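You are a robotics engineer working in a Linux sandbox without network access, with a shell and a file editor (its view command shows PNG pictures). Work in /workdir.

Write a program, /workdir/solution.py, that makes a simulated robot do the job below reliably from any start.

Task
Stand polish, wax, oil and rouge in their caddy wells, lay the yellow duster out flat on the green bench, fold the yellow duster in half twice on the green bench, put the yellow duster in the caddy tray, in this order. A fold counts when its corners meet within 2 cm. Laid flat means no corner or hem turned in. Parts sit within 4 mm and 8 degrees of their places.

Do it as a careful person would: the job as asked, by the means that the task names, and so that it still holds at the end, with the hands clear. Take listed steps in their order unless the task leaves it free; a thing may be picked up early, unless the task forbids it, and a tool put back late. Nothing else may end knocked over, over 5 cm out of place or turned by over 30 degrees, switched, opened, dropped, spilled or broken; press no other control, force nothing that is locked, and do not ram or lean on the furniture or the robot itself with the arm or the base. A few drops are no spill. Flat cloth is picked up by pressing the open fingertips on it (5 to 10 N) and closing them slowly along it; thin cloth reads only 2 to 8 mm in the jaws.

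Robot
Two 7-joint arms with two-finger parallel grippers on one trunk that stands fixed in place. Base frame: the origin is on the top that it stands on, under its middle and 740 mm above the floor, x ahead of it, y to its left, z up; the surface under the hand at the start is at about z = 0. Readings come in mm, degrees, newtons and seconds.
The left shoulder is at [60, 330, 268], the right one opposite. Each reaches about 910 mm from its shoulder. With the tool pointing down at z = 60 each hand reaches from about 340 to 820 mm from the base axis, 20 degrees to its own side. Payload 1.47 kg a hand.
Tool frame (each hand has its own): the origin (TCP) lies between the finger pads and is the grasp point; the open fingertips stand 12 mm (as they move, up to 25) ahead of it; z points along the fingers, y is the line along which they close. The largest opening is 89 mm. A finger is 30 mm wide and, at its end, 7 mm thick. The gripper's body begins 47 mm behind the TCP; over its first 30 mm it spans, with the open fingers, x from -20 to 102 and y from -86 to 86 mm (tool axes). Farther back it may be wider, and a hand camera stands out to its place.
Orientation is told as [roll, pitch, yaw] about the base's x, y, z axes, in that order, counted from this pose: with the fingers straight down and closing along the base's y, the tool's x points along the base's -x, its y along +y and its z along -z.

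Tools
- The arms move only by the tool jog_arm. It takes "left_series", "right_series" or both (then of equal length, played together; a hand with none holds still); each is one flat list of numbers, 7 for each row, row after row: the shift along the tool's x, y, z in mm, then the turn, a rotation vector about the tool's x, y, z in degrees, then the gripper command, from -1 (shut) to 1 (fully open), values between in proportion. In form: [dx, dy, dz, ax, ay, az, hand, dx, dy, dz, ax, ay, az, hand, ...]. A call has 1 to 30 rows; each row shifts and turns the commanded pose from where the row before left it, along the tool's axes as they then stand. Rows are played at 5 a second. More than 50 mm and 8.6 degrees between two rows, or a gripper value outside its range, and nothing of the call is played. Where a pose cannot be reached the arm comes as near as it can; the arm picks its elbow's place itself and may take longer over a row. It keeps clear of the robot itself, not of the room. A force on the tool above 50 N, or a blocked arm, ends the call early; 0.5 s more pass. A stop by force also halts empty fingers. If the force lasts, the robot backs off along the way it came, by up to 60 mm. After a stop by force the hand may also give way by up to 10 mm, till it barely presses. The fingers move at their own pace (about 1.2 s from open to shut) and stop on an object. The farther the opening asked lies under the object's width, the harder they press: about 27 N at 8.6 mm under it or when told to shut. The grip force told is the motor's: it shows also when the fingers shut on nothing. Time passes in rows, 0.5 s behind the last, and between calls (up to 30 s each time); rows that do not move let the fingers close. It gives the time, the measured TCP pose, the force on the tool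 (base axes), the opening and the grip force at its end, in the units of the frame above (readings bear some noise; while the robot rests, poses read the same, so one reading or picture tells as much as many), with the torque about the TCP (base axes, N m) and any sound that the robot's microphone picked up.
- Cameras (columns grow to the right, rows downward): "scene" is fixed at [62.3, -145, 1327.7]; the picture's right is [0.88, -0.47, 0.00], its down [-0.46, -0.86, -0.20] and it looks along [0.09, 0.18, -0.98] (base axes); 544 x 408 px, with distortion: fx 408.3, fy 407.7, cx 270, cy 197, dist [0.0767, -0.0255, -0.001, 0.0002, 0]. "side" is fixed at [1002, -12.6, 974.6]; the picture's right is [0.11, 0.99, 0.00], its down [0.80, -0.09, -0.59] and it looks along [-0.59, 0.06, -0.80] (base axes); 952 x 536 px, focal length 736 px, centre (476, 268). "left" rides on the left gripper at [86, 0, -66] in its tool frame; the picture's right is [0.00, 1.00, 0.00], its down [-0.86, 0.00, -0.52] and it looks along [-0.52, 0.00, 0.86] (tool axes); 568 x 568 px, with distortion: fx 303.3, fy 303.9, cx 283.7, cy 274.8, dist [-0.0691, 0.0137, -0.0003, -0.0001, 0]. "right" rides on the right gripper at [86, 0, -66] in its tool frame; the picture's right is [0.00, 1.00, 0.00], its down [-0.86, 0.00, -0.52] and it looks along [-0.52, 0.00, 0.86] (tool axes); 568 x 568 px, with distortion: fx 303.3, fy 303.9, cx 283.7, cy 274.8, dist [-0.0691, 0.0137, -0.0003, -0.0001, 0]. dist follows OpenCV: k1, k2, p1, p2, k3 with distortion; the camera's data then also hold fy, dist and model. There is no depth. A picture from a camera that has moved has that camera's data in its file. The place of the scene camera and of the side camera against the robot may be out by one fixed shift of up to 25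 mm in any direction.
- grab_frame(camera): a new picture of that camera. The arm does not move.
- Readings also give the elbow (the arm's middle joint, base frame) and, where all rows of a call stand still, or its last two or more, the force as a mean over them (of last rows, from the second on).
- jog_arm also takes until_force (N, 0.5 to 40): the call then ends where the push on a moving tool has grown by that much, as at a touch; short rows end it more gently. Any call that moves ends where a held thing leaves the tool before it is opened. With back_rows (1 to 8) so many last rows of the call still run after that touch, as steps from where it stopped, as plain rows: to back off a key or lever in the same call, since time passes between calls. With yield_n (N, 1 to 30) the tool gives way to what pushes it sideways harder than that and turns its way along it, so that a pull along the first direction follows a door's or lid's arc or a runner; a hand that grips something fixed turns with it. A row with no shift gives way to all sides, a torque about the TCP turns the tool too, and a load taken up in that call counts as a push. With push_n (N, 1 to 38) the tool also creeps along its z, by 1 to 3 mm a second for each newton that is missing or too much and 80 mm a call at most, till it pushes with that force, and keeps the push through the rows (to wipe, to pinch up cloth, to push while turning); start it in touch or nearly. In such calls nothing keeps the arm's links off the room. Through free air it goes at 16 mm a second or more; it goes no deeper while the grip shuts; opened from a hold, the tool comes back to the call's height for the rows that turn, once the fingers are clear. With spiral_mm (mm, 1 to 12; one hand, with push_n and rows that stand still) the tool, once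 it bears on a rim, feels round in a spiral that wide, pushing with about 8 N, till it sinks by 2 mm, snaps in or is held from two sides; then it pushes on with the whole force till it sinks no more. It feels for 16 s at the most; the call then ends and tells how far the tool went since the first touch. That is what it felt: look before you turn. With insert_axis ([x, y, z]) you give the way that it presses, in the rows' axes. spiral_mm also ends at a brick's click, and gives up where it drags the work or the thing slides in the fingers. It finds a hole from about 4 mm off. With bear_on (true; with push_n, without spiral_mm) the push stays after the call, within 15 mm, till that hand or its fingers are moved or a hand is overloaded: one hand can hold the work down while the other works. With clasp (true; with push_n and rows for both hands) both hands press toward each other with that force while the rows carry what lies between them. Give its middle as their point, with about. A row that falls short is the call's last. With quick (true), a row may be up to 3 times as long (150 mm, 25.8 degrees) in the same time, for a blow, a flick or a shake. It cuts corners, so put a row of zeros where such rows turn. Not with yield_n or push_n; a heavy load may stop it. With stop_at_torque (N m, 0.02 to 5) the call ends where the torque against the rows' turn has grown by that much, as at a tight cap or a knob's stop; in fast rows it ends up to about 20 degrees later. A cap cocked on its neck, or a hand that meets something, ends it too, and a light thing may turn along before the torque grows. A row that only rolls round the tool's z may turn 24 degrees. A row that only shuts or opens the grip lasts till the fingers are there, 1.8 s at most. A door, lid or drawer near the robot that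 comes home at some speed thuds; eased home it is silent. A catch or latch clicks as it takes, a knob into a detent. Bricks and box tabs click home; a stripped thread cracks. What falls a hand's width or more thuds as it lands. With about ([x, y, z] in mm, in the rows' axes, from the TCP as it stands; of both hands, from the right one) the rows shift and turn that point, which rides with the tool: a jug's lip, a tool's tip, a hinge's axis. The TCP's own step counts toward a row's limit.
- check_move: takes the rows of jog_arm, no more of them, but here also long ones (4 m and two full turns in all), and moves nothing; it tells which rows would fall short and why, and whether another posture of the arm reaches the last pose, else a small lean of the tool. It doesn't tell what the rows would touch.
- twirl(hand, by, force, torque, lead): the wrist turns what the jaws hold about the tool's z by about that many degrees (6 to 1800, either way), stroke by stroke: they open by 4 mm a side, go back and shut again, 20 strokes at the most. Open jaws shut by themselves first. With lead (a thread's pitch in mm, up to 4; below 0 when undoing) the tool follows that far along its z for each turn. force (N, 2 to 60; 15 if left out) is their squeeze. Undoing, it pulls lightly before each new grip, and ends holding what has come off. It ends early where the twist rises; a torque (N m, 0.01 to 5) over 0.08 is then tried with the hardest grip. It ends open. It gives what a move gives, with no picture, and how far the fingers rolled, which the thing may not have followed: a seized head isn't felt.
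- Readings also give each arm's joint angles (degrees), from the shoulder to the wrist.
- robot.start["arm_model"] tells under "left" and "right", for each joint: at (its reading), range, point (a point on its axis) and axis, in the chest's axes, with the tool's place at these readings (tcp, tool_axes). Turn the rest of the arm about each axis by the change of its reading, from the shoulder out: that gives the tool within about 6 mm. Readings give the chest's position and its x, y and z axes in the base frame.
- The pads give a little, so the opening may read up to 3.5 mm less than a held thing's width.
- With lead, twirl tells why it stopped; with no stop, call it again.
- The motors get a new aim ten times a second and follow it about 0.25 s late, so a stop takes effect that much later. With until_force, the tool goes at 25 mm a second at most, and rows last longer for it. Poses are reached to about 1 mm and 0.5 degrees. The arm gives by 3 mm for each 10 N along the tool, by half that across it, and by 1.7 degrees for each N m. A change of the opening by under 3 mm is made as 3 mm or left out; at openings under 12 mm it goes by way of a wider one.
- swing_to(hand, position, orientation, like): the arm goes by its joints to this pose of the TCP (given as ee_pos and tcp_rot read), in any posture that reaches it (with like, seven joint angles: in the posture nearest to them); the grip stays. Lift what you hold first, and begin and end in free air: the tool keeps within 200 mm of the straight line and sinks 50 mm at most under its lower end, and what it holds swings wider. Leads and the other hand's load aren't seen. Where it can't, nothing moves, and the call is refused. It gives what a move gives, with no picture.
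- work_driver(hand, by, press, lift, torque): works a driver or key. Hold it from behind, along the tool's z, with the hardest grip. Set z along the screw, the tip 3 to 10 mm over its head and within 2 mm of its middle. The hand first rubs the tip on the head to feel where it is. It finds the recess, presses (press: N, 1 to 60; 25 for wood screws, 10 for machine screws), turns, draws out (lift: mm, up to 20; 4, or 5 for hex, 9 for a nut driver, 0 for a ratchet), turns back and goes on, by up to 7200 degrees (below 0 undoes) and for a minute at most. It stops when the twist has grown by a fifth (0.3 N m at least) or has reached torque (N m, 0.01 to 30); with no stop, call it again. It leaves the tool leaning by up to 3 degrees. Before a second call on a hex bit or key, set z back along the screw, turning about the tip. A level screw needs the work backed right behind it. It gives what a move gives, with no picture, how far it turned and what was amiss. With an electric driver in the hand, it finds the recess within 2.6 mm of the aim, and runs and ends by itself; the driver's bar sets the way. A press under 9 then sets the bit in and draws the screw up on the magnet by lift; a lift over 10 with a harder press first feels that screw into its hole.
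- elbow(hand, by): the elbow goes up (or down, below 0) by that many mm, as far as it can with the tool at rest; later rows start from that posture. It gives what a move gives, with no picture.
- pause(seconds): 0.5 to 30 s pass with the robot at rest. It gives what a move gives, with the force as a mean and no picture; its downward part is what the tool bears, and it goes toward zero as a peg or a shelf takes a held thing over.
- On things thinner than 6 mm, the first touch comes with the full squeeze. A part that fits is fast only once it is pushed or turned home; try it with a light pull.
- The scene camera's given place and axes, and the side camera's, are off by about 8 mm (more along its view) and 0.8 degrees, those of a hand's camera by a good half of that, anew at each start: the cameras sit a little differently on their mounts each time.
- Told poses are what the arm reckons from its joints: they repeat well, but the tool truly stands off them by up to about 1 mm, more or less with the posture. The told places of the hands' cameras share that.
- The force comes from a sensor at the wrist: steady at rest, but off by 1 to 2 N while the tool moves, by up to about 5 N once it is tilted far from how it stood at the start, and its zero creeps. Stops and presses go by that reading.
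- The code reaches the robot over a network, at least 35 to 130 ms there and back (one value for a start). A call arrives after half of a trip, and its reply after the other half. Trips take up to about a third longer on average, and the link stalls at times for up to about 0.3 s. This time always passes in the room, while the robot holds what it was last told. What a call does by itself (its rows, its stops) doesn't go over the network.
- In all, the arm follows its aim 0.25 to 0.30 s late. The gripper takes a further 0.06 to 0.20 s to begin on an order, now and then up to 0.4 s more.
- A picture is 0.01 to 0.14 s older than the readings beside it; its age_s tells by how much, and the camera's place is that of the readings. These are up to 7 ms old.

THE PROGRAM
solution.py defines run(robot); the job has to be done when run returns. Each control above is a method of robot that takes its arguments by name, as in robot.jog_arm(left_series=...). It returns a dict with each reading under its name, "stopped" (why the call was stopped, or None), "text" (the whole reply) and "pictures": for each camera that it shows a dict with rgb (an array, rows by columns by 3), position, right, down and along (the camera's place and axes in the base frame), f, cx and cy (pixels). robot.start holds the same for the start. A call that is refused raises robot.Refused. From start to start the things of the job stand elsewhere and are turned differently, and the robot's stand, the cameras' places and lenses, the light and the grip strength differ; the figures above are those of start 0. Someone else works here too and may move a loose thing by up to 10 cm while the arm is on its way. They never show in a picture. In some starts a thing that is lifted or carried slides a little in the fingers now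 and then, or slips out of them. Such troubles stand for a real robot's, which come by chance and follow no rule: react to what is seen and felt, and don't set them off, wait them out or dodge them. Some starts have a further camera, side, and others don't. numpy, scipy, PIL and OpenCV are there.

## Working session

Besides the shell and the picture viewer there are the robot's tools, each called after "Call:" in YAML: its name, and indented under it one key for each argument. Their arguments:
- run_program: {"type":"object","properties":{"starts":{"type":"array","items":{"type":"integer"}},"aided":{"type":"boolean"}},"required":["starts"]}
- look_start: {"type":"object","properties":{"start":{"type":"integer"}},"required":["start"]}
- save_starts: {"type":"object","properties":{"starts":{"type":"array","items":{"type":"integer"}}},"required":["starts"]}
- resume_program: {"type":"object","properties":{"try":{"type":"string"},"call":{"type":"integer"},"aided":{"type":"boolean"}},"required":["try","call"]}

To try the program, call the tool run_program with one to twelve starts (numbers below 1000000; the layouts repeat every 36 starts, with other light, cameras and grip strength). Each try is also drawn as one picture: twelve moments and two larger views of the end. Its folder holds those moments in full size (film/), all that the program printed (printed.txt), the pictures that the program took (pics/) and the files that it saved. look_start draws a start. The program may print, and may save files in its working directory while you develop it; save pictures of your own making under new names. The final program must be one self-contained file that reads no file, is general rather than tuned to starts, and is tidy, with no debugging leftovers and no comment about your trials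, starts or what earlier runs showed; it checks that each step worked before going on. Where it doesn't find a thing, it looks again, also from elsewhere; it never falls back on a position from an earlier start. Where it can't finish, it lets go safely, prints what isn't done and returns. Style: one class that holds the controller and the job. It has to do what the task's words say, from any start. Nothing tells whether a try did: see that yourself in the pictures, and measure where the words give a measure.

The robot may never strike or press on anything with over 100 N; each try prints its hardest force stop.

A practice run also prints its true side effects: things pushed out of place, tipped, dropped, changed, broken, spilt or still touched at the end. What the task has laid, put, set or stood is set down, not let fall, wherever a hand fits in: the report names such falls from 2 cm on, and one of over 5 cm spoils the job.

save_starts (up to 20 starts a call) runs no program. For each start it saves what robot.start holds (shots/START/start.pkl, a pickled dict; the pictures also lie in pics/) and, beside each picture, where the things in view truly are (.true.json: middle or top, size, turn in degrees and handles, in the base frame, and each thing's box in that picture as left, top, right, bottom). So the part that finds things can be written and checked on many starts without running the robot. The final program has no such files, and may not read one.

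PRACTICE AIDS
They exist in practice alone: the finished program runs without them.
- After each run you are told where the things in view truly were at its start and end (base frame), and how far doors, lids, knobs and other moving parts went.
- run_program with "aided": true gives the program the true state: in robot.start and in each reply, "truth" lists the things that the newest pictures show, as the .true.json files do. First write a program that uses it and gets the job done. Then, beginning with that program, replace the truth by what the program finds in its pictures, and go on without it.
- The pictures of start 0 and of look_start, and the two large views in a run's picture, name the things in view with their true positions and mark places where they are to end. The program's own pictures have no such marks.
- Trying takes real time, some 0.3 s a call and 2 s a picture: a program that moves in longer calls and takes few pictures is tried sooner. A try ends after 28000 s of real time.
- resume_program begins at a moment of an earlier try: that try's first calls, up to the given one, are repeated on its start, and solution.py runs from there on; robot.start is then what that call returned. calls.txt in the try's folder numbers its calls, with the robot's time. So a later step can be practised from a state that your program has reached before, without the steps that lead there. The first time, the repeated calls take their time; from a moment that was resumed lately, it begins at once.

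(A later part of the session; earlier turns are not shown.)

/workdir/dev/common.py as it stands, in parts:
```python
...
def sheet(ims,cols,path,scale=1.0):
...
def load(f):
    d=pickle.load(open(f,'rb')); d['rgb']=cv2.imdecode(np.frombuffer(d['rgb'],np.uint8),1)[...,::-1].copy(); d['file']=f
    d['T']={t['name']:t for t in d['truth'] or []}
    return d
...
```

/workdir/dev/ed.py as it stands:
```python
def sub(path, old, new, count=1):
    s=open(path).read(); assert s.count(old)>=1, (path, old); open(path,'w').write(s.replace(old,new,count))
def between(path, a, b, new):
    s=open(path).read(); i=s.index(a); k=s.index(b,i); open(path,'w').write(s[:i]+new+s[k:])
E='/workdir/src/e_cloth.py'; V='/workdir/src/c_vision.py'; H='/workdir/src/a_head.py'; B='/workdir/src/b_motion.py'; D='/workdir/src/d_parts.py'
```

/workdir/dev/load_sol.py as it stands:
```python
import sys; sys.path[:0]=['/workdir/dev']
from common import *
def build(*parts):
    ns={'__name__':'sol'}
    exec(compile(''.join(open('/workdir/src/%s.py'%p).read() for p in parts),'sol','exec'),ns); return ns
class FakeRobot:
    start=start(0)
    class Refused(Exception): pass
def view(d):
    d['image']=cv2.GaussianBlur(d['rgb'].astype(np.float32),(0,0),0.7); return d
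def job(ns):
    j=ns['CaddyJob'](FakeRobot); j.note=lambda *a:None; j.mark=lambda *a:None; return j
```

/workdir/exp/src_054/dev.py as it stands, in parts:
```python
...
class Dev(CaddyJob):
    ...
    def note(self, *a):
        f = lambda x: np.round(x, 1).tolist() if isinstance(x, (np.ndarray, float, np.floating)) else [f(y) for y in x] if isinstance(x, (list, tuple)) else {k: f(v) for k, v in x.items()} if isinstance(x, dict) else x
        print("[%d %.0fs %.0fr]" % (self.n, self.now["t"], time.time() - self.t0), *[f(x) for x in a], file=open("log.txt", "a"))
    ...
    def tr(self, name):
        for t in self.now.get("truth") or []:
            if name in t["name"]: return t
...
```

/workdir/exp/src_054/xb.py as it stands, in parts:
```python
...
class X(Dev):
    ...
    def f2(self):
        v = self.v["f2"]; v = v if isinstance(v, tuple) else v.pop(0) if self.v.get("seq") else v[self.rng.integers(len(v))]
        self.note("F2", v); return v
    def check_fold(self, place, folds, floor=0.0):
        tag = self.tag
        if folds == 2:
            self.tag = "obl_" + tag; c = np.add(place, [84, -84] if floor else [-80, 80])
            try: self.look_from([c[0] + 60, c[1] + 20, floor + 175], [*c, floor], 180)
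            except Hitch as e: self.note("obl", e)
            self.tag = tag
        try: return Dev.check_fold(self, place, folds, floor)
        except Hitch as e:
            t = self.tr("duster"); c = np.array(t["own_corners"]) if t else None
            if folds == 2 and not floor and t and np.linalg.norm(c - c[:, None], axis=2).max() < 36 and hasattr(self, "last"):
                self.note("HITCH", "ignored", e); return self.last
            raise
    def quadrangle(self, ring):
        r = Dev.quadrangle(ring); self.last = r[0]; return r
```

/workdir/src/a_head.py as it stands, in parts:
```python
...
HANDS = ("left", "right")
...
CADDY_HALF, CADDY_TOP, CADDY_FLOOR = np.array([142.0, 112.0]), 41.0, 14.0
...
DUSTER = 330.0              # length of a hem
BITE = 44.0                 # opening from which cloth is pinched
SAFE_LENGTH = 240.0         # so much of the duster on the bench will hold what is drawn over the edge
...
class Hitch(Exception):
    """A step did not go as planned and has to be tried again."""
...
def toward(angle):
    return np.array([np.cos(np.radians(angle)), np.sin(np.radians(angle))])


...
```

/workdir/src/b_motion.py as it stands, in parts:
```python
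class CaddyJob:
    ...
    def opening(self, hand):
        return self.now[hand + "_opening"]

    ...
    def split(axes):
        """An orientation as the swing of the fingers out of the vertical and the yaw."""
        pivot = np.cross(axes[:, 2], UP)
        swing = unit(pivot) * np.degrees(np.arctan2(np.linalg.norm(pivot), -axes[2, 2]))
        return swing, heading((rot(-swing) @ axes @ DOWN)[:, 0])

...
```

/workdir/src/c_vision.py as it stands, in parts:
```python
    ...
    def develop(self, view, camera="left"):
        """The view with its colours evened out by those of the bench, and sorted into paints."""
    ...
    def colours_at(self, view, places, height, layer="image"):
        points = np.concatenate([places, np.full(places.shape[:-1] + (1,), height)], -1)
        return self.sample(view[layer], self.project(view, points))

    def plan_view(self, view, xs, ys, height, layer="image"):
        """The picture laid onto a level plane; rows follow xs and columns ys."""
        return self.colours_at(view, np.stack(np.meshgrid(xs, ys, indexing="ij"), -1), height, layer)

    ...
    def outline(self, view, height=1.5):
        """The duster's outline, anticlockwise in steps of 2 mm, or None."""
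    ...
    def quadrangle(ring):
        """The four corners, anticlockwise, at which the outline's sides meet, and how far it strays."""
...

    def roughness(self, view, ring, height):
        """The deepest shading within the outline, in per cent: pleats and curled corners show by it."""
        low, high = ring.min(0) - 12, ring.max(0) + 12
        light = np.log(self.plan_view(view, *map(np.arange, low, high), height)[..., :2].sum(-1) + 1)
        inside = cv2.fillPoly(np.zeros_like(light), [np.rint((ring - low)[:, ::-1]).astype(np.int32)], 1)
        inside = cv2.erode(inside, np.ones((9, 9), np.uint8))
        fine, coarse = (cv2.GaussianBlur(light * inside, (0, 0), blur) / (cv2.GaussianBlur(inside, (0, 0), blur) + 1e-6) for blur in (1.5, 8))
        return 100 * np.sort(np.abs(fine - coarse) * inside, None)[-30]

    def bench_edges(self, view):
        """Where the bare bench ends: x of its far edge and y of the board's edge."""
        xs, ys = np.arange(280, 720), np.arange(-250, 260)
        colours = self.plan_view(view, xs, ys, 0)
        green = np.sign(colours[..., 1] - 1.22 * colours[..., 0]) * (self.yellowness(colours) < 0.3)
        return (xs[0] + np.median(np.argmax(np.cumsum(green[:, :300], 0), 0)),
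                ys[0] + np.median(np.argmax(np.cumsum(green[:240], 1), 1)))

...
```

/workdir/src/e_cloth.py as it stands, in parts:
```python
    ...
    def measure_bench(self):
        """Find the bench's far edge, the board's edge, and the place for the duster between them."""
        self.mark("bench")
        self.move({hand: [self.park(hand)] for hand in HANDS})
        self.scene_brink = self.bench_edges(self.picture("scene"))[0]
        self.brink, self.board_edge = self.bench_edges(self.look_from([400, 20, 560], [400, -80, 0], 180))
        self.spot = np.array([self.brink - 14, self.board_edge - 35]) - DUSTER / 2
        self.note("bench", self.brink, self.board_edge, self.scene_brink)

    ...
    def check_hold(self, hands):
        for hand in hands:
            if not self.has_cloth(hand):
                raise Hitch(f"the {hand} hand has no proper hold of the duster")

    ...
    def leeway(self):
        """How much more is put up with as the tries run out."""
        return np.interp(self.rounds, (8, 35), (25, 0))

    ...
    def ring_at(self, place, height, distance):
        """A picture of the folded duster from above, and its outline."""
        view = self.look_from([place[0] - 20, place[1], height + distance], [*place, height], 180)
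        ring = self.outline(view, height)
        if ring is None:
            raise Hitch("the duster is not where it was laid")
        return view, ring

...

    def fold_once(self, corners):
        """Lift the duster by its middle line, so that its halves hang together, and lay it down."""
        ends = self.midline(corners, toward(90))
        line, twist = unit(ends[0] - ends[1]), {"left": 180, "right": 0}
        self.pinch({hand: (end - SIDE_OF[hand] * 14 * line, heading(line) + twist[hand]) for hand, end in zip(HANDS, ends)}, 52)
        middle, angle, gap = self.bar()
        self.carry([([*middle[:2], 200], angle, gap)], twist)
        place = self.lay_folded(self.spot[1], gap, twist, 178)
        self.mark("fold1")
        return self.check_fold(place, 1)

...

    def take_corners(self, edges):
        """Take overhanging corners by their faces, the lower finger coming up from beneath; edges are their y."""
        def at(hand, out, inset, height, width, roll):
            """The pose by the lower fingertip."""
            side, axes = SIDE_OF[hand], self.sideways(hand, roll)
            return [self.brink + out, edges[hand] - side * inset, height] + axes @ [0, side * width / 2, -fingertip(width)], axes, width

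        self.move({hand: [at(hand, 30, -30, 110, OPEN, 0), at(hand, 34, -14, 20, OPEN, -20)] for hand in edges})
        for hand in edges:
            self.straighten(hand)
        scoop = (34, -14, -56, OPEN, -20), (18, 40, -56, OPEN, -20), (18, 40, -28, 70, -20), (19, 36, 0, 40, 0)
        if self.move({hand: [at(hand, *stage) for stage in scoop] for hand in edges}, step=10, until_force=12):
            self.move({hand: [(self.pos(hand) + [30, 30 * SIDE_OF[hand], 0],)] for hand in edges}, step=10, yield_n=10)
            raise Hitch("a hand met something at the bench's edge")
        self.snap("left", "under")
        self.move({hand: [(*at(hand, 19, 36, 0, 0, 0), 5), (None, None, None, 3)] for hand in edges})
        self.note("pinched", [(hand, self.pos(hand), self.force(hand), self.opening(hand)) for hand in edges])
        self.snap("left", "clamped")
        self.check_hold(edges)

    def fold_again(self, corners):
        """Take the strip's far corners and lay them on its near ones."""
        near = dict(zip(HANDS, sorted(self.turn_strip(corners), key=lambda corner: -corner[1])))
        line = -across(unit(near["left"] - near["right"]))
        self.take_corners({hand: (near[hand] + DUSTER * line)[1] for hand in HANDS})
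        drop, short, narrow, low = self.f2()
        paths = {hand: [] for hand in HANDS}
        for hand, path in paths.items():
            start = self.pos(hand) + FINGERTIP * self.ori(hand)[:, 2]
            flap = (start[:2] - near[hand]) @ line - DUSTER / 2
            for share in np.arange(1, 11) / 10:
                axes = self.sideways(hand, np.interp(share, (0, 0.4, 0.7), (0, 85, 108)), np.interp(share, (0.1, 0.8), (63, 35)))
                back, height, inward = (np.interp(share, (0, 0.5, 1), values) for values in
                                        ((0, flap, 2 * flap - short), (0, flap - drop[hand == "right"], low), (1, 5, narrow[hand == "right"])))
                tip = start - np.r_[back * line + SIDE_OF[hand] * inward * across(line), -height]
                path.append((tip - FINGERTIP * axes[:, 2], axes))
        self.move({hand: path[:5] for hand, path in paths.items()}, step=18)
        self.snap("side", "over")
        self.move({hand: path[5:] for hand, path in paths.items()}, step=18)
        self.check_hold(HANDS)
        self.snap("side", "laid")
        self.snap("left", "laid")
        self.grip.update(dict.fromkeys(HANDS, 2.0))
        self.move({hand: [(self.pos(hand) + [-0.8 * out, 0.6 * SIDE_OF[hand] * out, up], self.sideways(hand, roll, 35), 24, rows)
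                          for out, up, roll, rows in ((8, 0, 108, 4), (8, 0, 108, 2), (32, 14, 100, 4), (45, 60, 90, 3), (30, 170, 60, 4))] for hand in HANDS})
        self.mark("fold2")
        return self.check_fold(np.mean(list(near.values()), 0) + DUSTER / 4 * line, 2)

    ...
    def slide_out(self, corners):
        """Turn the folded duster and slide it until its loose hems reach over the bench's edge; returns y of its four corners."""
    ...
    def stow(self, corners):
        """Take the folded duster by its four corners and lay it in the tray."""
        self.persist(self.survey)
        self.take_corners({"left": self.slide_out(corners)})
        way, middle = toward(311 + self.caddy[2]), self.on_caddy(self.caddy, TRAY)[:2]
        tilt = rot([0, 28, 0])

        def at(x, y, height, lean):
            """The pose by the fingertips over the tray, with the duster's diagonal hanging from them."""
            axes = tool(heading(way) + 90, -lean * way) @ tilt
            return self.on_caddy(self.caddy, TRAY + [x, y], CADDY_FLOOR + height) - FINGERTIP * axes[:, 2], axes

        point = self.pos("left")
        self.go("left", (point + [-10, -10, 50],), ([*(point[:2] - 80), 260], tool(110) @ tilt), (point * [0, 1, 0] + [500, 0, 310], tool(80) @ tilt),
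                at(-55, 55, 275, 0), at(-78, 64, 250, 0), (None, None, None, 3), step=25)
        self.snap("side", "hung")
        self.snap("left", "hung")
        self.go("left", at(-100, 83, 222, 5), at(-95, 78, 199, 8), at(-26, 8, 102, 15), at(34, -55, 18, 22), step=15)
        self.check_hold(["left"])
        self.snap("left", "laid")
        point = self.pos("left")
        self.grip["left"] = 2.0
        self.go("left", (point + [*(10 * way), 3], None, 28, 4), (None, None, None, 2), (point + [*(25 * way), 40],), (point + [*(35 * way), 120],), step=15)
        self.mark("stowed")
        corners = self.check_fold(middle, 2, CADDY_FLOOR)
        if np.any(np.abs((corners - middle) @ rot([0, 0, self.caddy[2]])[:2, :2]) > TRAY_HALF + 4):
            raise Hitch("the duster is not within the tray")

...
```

View /workdir/viz/n2.png

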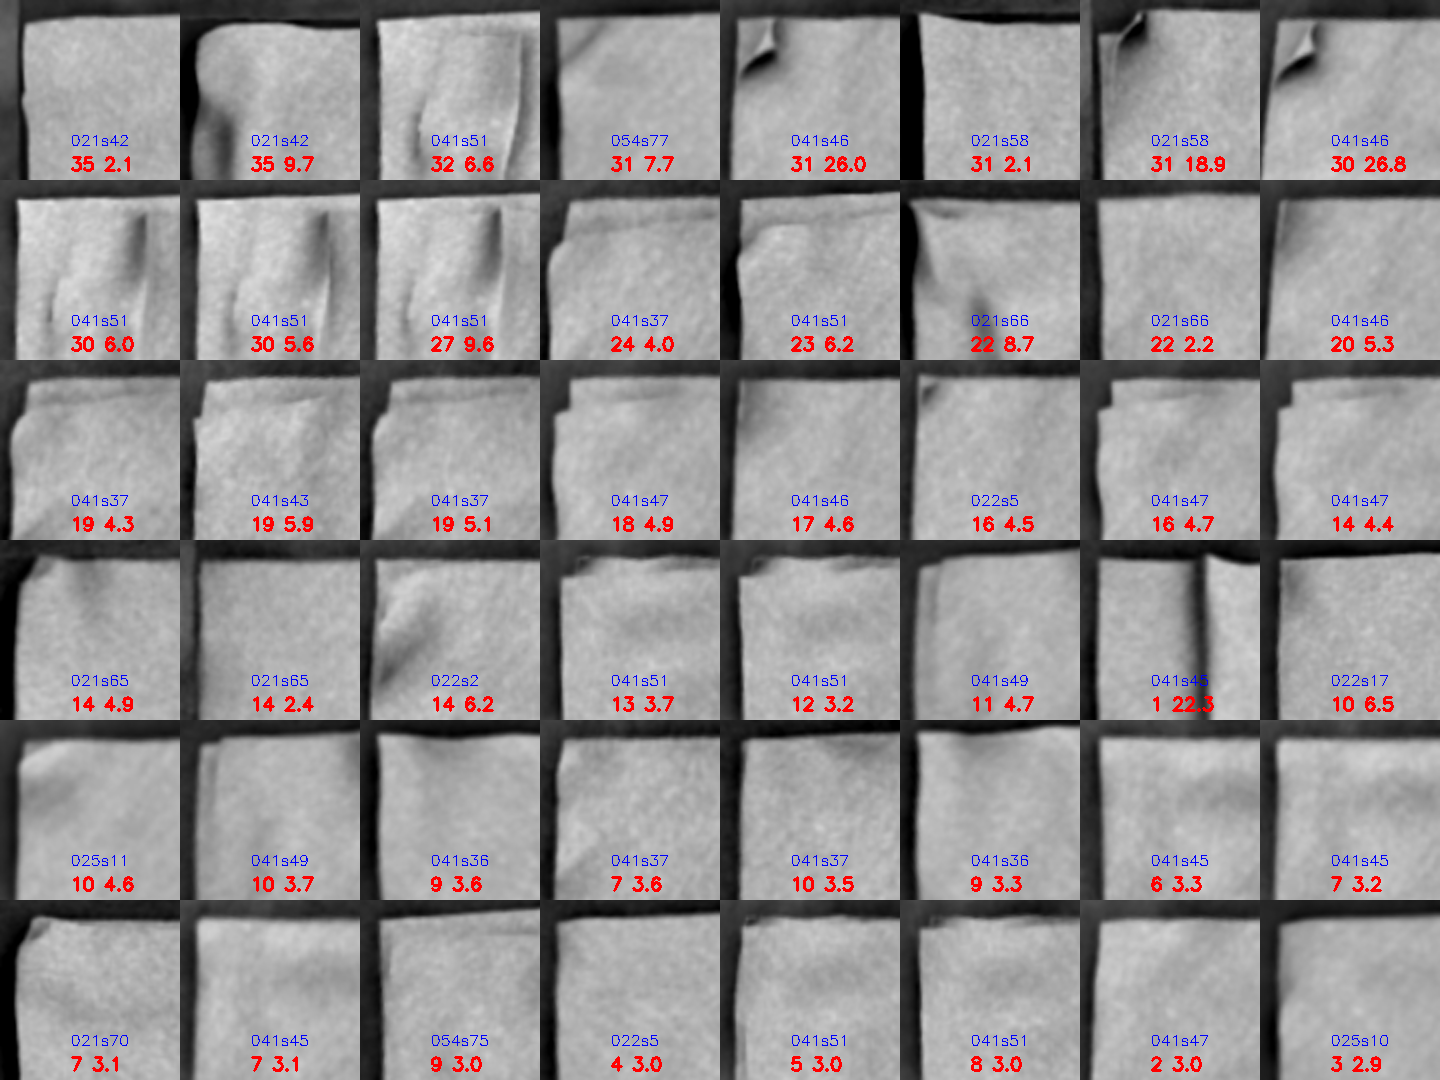

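```bash
cd /workdir; cat > dev/f2data.py <<'EOF'
import sys; sys.path[:0]=['/workdir/dev']
from load_sol import *
import re
ns=build('a_head','b_motion','c_vision','c2_parts','d_parts','e_cloth')
out=[]
for f in sorted(glob.glob('/workdir/runs/0[2-9]?_start*/p*_left_*.pkl')):
    m=re.search(r'\d_left_(fold2|stowed)\.pkl',f)
    if not m: continue
    d=load(f); h=8+14*(m[1]=='stowed')
    if 'yellow duster' not in d['T']: continue
    j=job(ns); j.mount=np.array(d['mount']); d['opening']=88
    try: d=j.develop(d); ring=j.outline(d,h)
    except Exception as e: print(f,e); continue
    if ring is None: continue
    q,blunt,wavy=j.quadrangle(ring); c=np.array(d['T']['yellow duster']['own_corners'])
    if not np.isfinite(blunt): continue
    rough=j.roughness(d,ring,h)
    ex=np.sort(np.linalg.norm(q-np.roll(q,1,0),axis=1))-165
    k=np.argmin(np.linalg.norm(q-np.median(c[:,:2],0),axis=1))
    a,b=ns['unit'](q[(k+1)%4]-q[k]),ns['unit'](q[k-1]-q[k]); u=np.arange(-10,80.)
    P=q[k]+u[:,None,None]*a+u[None,:,None]*b
    out.append(dict(f=f,kind=m[1],err=np.linalg.norm(c-c[:,None],axis=2).max(),plan=np.linalg.norm((c-c[:,None])[...,:2],axis=2).max(),patch=j.colours_at(d,P,h),ex=ex,blunt=blunt,wavy=wavy,rough=rough,
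       tip=np.linalg.norm(ring-q[k],axis=1).min(),q=np.roll(q,-k,0),c=c))
pickle.dump(out,open('/workdir/exp/f2.pkl','wb')); print(len(out), np.histogram([o['err'] for o in out],[0,5,10,15,20,30,60,999])[0])
EOF
python3 dev/f2data.py; cat > dev/f2b.py <<'EOF'
import sys; sys.path[:0]=['/workdir/dev']
from common import *
O=pickle.load(open('/workdir/exp/f2.pkl','rb')); first=int(sys.argv[1])
def feat(o,lo=7,hi=55,n=20):
    L=np.log(o['patch'][...,:2].sum(-1)+1); m=np.zeros_like(L); m[10+lo:,10+lo:]=1
    fine,coarse=(cv2.GaussianBlur(L*m,(0,0),b)/(cv2.GaussianBlur(m,(0,0),b)+1e-6) for b in (1.5,8))
    D=np.abs(fine-coarse)*m; return 100*np.sort(D[:10+hi,:10+hi],None)[-n]
O=[o for o in O if int(o['f'].split('/')[3][:3])>=first and o['err']<45]
O.sort(key=lambda o:o['err']); ims=[]
for o in O[:56]:
    p=o['patch']; im=np.clip((p/np.median(p[25:,25:,1])-0.55)/0.65*255,0,255).astype(np.uint8); im=cv2.resize(im[...,1],None,fx=2,fy=2,interpolation=cv2.INTER_CUBIC); im=np.dstack([im]*3).copy()
    cv2.putText(im,'%d/%d %.1f'%(o['err'],o['plan'],feat(o,10)),(45,170),0,0.6,(255,0,0),2); cv2.putText(im,o['f'].split('/')[3].replace('_start','s')+o['kind'][0],(70,145),0,0.5,(0,0,255),1); ims.append(im)
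    if len(sys.argv)>2: print(o['f'].split('/')[3],o['kind'],'%d/%d'%(o['err'],o['plan']),[round(float(feat(o,l)),1) for l in (7,10,14,18)],o['ex'].round(0),'b%.0f w%.0f r%.0f t%.0f'%(o['blunt'],o['wavy'],o['rough'],o['tip']))
sheet(ims,8,'/workdir/viz/n2.png',1)
EOF
python3 dev/f2b.py 41 v
```

```text
71 [ 0  5 11  0 12 26 17]
054_start86 fold2 9/5 [3.3, 3.0, 2.4, 2.2] [-1. -0.  1.  8.] b4 w3 r4 t2
053_start13 fold2 9/5 [1.9, 1.9, 2.3, 1.9] [-2. -2.  2.  9.] b4 w4 r7 t2
041_start45 fold2 9/8 [3.5, 3.3, 3.2, 2.9] [-2.  3.  4.  5.] b5 w3 r5 t3
041_start45 stowed 9/8 [4.4, 4.7, 4.6, 4.6] [1. 2. 4. 4.] b4 w4 r7 t4
052_start13 fold2 12/8 [2.1, 2.2, 2.1, 2.0] [-5. -3.  5.  7.] b4 w3 r13 t4
055_start13 fold2 12/8 [3.9, 2.4, 2.5, 2.6] [-4. -3.  6.  7.] b3 w3 r11 t3
055_start13 stowed 12/10 [3.5, 3.4, 3.5, 3.4] [-12. -11.  -4.   5.] b3 w5 r9 t1
051_start13 fold2 12/10 [9.1, 2.2, 2.1, 2.1] [-2. -2.  3.  9.] b5 w5 r13 t5
050_start13 fold2 13/5 [2.3, 2.3, 2.6, 2.5] [-20.  -4.   7.   8.] b6 w6 r15 t5
042_start13 fold2 13/13 [7.9, 2.3, 2.1, 1.7] [0. 4. 5. 8.] b10 w9 r4 t10
053_start13 stowed 14/12 [4.9, 2.5, 2.4, 2.1] [-4. -1.  3.  4.] b7 w6 r8 t3
049_start13 fold2 21/12 [12.9, 12.3, 12.3, 12.3] [-15.   4.   5.   6.] b12 w9 r18 t2
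041_start37 fold2 23/23 [2.5, 2.6, 2.3, 2.1] [-3.  2.  5.  6.] b5 w4 r17 t5
041_start38 stowed 23/23 [4.3, 5.0, 2.4, 2.1] [-4. -0.  1.  7.] b6 w6 r6 t6
041_start37 stowed 24/24 [7.0, 3.6, 3.5, 3.4] [-2.  1.  3. 11.] b7 w7 r7 t7
041_start38 fold2 25/25 [2.8, 2.2, 2.1, 1.9] [-5. -2.  8. 11.] b8 w8 r11 t8
046_start13 stowed 29/29 [14.1, 8.8, 4.9, 3.5] [-1.  2.  5.  7.] b14 w9 r21 t14
054_start86 stowed 29/9 [4.5, 4.5, 4.4, 4.4] [-13.  -1.  -0.   5.] b4 w6 r8 t3
041_start36 fold2 32/32 [6.9, 6.1, 2.0, 1.8] [-8.  4.  5. 12.] b9 w7 r9 t9
041_start36 stowed 34/34 [6.4, 4.8, 5.5, 3.4] [-2. -1.  1.  9.] b11 w10 r9 t11
046_start13 fold2 34/34 [4.1, 3.1, 2.9, 2.1] [ 1.  3.  3. 11.] b10 w11 r12 t10
054_start74 fold2 35/32 [9.6, 10.0, 10.8, 4.2] [1. 1. 1. 8.] b4 w4 r13 t1
054_start74 stowed 37/33 [16.8, 16.7, 15.9, 15.3] [-7. -3.  4. 11.] b4 w11 r14 t4
054_start77 fold2 37/33 [15.4, 17.0, 9.0, 4.4] [-1.  3.  6. 15.] b7 w6 r14 t6
044_start13 fold2 41/41 [13.9, 3.3, 2.7, 2.2] [ 3.  5.  8. 12.] b13 w10 r12 t13
```

View /workdir/viz/n2.png

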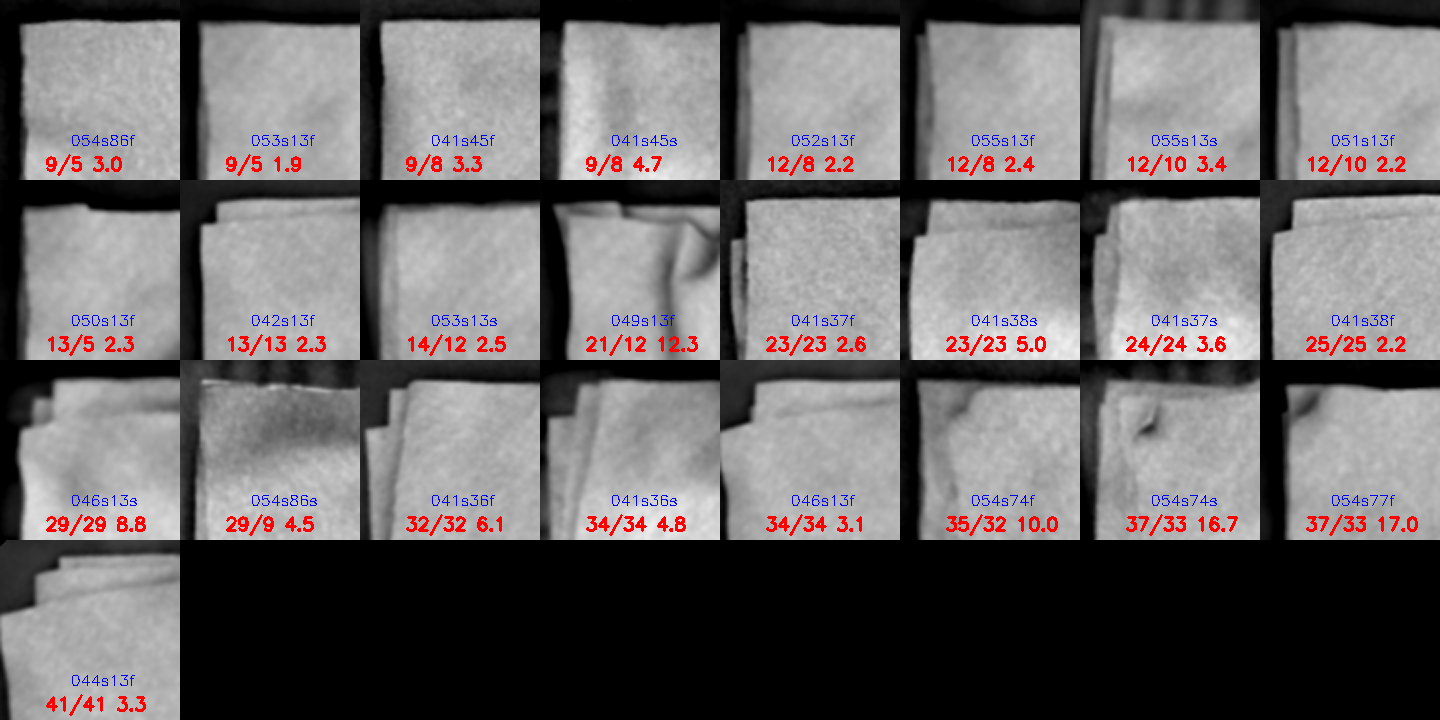

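```bash
cd /workdir; cat > dev/e56.py <<'EOF'
import sys; sys.path[:0]=['/workdir/dev']
from ed import *
between(V,"    def roughness(","    def bench_edges(",'''    def roughness(self, view, ring, height, margin=4, corner=None):
        """The deepest shading within the outline, or near one corner, in per cent: pleats and curls show by it."""
        low, high = ring.min(0) - 12, ring.max(0) + 12
        xs, ys = map(np.arange, low, high)
        light = np.log(self.plan_view(view, xs, ys, height)[..., :2].sum(-1) + 1)
        inside = cv2.fillPoly(np.zeros_like(light), [np.rint((ring - low)[:, ::-1]).astype(np.int32)], 1)
        inside = cv2.erode(inside, np.ones((2 * margin + 1,) * 2, np.uint8))
        fine, coarse = (cv2.GaussianBlur(light * inside, (0, 0), blur) / (cv2.GaussianBlur(inside, (0, 0), blur) + 1e-6) for blur in (1.5, 8))
        if corner is not None:
            inside *= np.hypot(xs[:, None] - corner[0], ys - corner[1]) < 62
        return 100 * np.sort(np.abs(fine - coarse) * inside, None)[-30]

''')
between(E,"    def check_fold(","    def fold_once(",'''    def check_fold(self, place, folds, loose, floor=0.0):
        """Look at the folded duster, whose loose corners lie toward these headings; returns its outline's corners.

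        Layers that miss one another make the outline too large or blunt; a corner turned in casts shade.
        """
        height = floor + 4 * folds
        view, ring = self.ring_at(place, height, (440, 330)[folds - 1])
        corners, _, wavy = self.quadrangle(ring)
        excess = np.sort(np.linalg.norm(corners - np.roll(corners, 1, 0), axis=1)) - DUSTER / np.array([2, 2, folds, folds])
        stacks = [corners[np.argmax(corners @ toward(angle))] for angle in loose]
        blunt = max(np.linalg.norm(ring - stack, axis=1).min() for stack in stacks)
        shade = max(self.roughness(view, ring, height, 3 + 4 * folds, stack) for stack in stacks)
        self.note("folded", corners, "excess", excess, "blunt", blunt, "wavy", wavy, "rough", shade)
        self.untidy = max(-8 * folds - excess.min(), excess.max() - 13, excess[:2].max() - 11, blunt - 8.5, wavy - 14, 3 * (shade - 3.2 - 1.2 * folds))
        if self.untidy > self.leeway():
            raise Hitch("the duster's corners do not meet")
        return corners

''')
sub(E,"self.check_fold(place, 1)","self.check_fold(place, 1, (45, -45))")
sub(E,"DUSTER / 4 * line, 2)","DUSTER / 4 * line, 2, [135])")
sub(E,"self.check_fold(middle, 2, CADDY_FLOOR)","self.check_fold(middle, 2, [-45], CADDY_FLOOR)")
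sub(E,"def take_corners(self, edges):","def take_corners(self, edges, layers):")
sub(E,"        self.check_hold(edges)\n",'''        self.check_hold(edges)
        if max(abs(self.opening(hand) - np.polyval(LAYERS, layers)) for hand in edges) > 0.5 + self.leeway() / 2:
            raise Hitch("the jaws do not hold the duster's layers evenly")
''')
sub(E,"for hand in HANDS})\n        drop,","for hand in HANDS}, 2)\n        drop,")
sub(E,'self.take_corners({"left": self.slide_out(corners)})','self.take_corners({"left": self.slide_out(corners)}, 4)')
sub(H,"BITE = 44.0 ","LAYERS = 0.72, 1.45         # the jaws read so much for each layer of it, and so much besides\nBITE = 44.0 ")
X='/workdir/src/xb.py'
between(X,"    def check_fold(","    def quadrangle(",'''    def check_fold(self, place, folds, loose, floor=0.0):
        try: return Dev.check_fold(self, place, folds, loose, floor)
        except Hitch as e:
            t = self.tr("duster"); c = np.array(t["own_corners"]) if t else None
            if folds == 2 and not floor and t and np.linalg.norm(c - c[:, None], axis=2).max() < 22 and hasattr(self, "last"):
                self.note("HITCH", "ignored", e); return self.last
            raise
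''')
EOF
python3 dev/e56.py; cat > dev/chk.py <<'EOF'
import sys; sys.path[:0]=['/workdir/dev']
from load_sol import *
import re
ns=build('a_head','b_motion','c_vision','c2_parts','d_parts','e_cloth'); first=int(sys.argv[1]); R={1:[],2:[]}
for f in sorted(glob.glob('/workdir/runs/0[2-9]?_start*/p*_left_*.pkl')):
    m=re.search(r'\d_left_(fold1|fold2|stowed)\.pkl',f)
    if not m or int(f.split('/')[3][:3])<first: continue
    d=load(f); folds=1 if m[1]=='fold1' else 2; floor=14*(m[1]=='stowed')
    if 'yellow duster' not in d['T']: continue
    j=job(ns); j.mount=np.array(d['mount']); d['opening']=88; d=j.develop(d); ring=j.outline(d,floor+4*folds)
    if ring is None: continue
    c=np.array(d['T']['yellow duster']['own_corners']); D=np.sort(np.linalg.norm(c-c[:,None],axis=2),None)
    err=D[7] if folds==1 else D[-1]
    j.ring_at=lambda *a:(d,ring); log=[]; j.note=lambda *a:log.append(a)
    loose=(45,-45) if folds==1 else [ns['heading'](np.median(c[:,:2],0)-ring.mean(0))]
    try: j.check_fold(None,folds,loose,floor)
    except ns['Hitch']: pass
    a=log[0]; R[folds].append((err,j.untidy,f.split('/')[3]+f.split('/')[4][:4]+m[1][0],a[3].round(0),round(a[5],1),round(a[7],1),round(float(a[9]),1)))
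for k in R:
    print('fold',k,'good',sum(r[0]<=16 for r in R[k]),'bad',sum(r[0]>20 for r in R[k]))
    for r in sorted(R[k],key=lambda r:r[0]):
        if (r[0]<=20 and r[1]>-1.5) or (r[0]>16 and r[1]<2): print('  %.0f %.1f'%r[:2],*r[2:])
EOF
python3 dev/chk.py 21
```

```text
fold 1 good 47 bad 15
  3 9.7 040_start13p013f [  2.   3. -18.  -9.] 2.4 2.9 1.7
  7 51.5 041_start45p324f [  2.   3. -27. -13.] 2.2 5.8 21.6
  9 10.5 041_start36p182f [  0.   3. -19.   4.] 3.3 13.9 3.3
  9 -0.2 021_start65p421f [ 1.  3. -0. 13.] 6.0 6.4 2.2
  10 0.1 041_start37p241f [2. 2. 3. 4.] 2.9 5.2 4.4
  10 0.4 025_start11p321f [1. 3. 3. 5.] 5.0 4.4 4.5
  10 11.5 021_start42p315f [-19.   3.   2.   4.] 5.6 9.3 2.2
  11 3.1 022_start17p301f [2. 3. 2. 6.] 2.6 7.0 5.4
  11 -1.4 022_start27p274f [ 1.  2.  8. 11.] 7.1 8.1 2.5
  12 0.1 041_start49p212f [-1.  3. -8.  4.] 5.0 11.3 4.3
  14 10.6 022_start2p277f [-0.  1.  4.  9.] 2.9 5.8 7.9
  14 -0.0 021_start65p208f [-2.  3.  5. 12.] 7.8 7.3 4.4
  15 -0.4 041_start47p252f [ 1.  2. -3.  3.] 8.1 6.8 3.9
  16 -0.9 041_start47p226f [-1.  3. -2.  0.] 7.6 6.9 3.8
  17 -2.4 022_start5p228f [1. 3. 4. 5.] 2.4 5.5 3.6
  17 -1.0 041_start46p337f [0. 1. 3. 8.] 3.9 5.4 4.1
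  18 0.4 041_start47p239f [-1.  1. -2.  5.] 6.8 5.8 4.5
  19 0.7 041_start37p424f [ 0.  1. -2.  7.] 7.4 7.6 4.6
  20 2.6 041_start43p347f [-0.  2. -8.  4.] 5.0 8.6 5.3
  20 -0.5 041_start37p437f [ 1.  1. -4. 11.] 6.8 10.5 4.2
  24 0.9 021_start50p400f [-9.  1.  7. 11.] 3.9 9.6 2.1
  31 -5.5 021_start58p335f [1. 1. 5. 7.] 3.0 7.5 2.0
fold 2 good 16 bad 57
  9 -1.4 036_start3p025s [-2.  0.  2.  5.] 1.7 6.2 5.1
  13 -1.5 025_start11p339f [1. 1. 4. 5.] 7.0 5.3 2.5
  13 4.0 050_start13p026f [-20.  -4.   7.   8.] 4.8 5.6 2.4
  14 1.5 042_start13p022f [0. 4. 5. 8.] 10.0 9.1 1.7
  17 inf 049_start13p059s [1. 1. 1. 1.] 4.2 inf 2.5
  20 1.3 021_start44p281f [1. 5. 7. 9.] 5.8 8.3 6.0
  21 1.8 022_start8p293f [-0.  1.  3. 15.] 10.3 9.5 2.4
  22 -0.4 038_start13p019f [-0.  2.  2. 12.] 8.1 7.0 1.9
  23 -3.7 041_start37p259f [-3.  2.  5.  6.] 4.8 4.4 2.0
  24 -2.3 041_start38p222s [-4. -0.  1.  7.] 6.2 5.5 3.8
  25 -1.7 041_start37p284s [-2.  1.  3. 11.] 6.8 7.1 3.5
  25 -0.6 041_start38p197f [-5. -2.  8. 11.] 7.9 8.2 1.9
  29 -3.2 054_start86p282s [-13.  -1.  -0.   5.] 3.3 6.3 4.5
  31 -2.9 035_start3p025s [ 2.  3.  4. 10.] 2.5 7.4 2.1
  32 -0.9 021_start66p413f [ 1.  1.  6. 11.] 7.6 11.9 2.2
  34 1.3 046_start13p056f [ 1.  3.  3. 11.] 9.8 10.6 1.9
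  34 -0.5 027_start13p019f [1. 1. 6. 6.] 6.5 13.5 3.3
  36 -1.6 022_start5p244f [-4. -2.  3.  7.] 2.0 12.4 1.9
  38 -3.0 021_start65p221f [-12.  -2.   2.   6.] 5.5 7.8 1.9
  40 -3.0 021_start65p434f [-0.  5.  9. 10.] 2.6 3.0 3.2
  57 -5.7 021_start58p592f [-2.  3.  5.  6.] 2.8 2.9 1.9
  57 0.6 029_start13p034s [-5. -1.  6. 14.] 4.5 8.7 2.2
  96 0.9 021_start65p448s [-11.  -5.  -2.   9.] 0.5 9.5 5.9
```

```bash
cd /workdir; sed -i 's/3 \* (shade - 3.2 - 1.2 \* folds)/3 * (shade - 3.5 - 1.1 * folds)/' src/e_cloth.py; mkdir -p exp/src_056; cp src/*.py exp/src_056/; ./build.sh a_head b_motion c_vision c2_parts d_parts e_cloth dev xb x8; python3 -m pyflakes solution.py 2>&1 | head
```

```text
python3.13: No module named pyflakes
```

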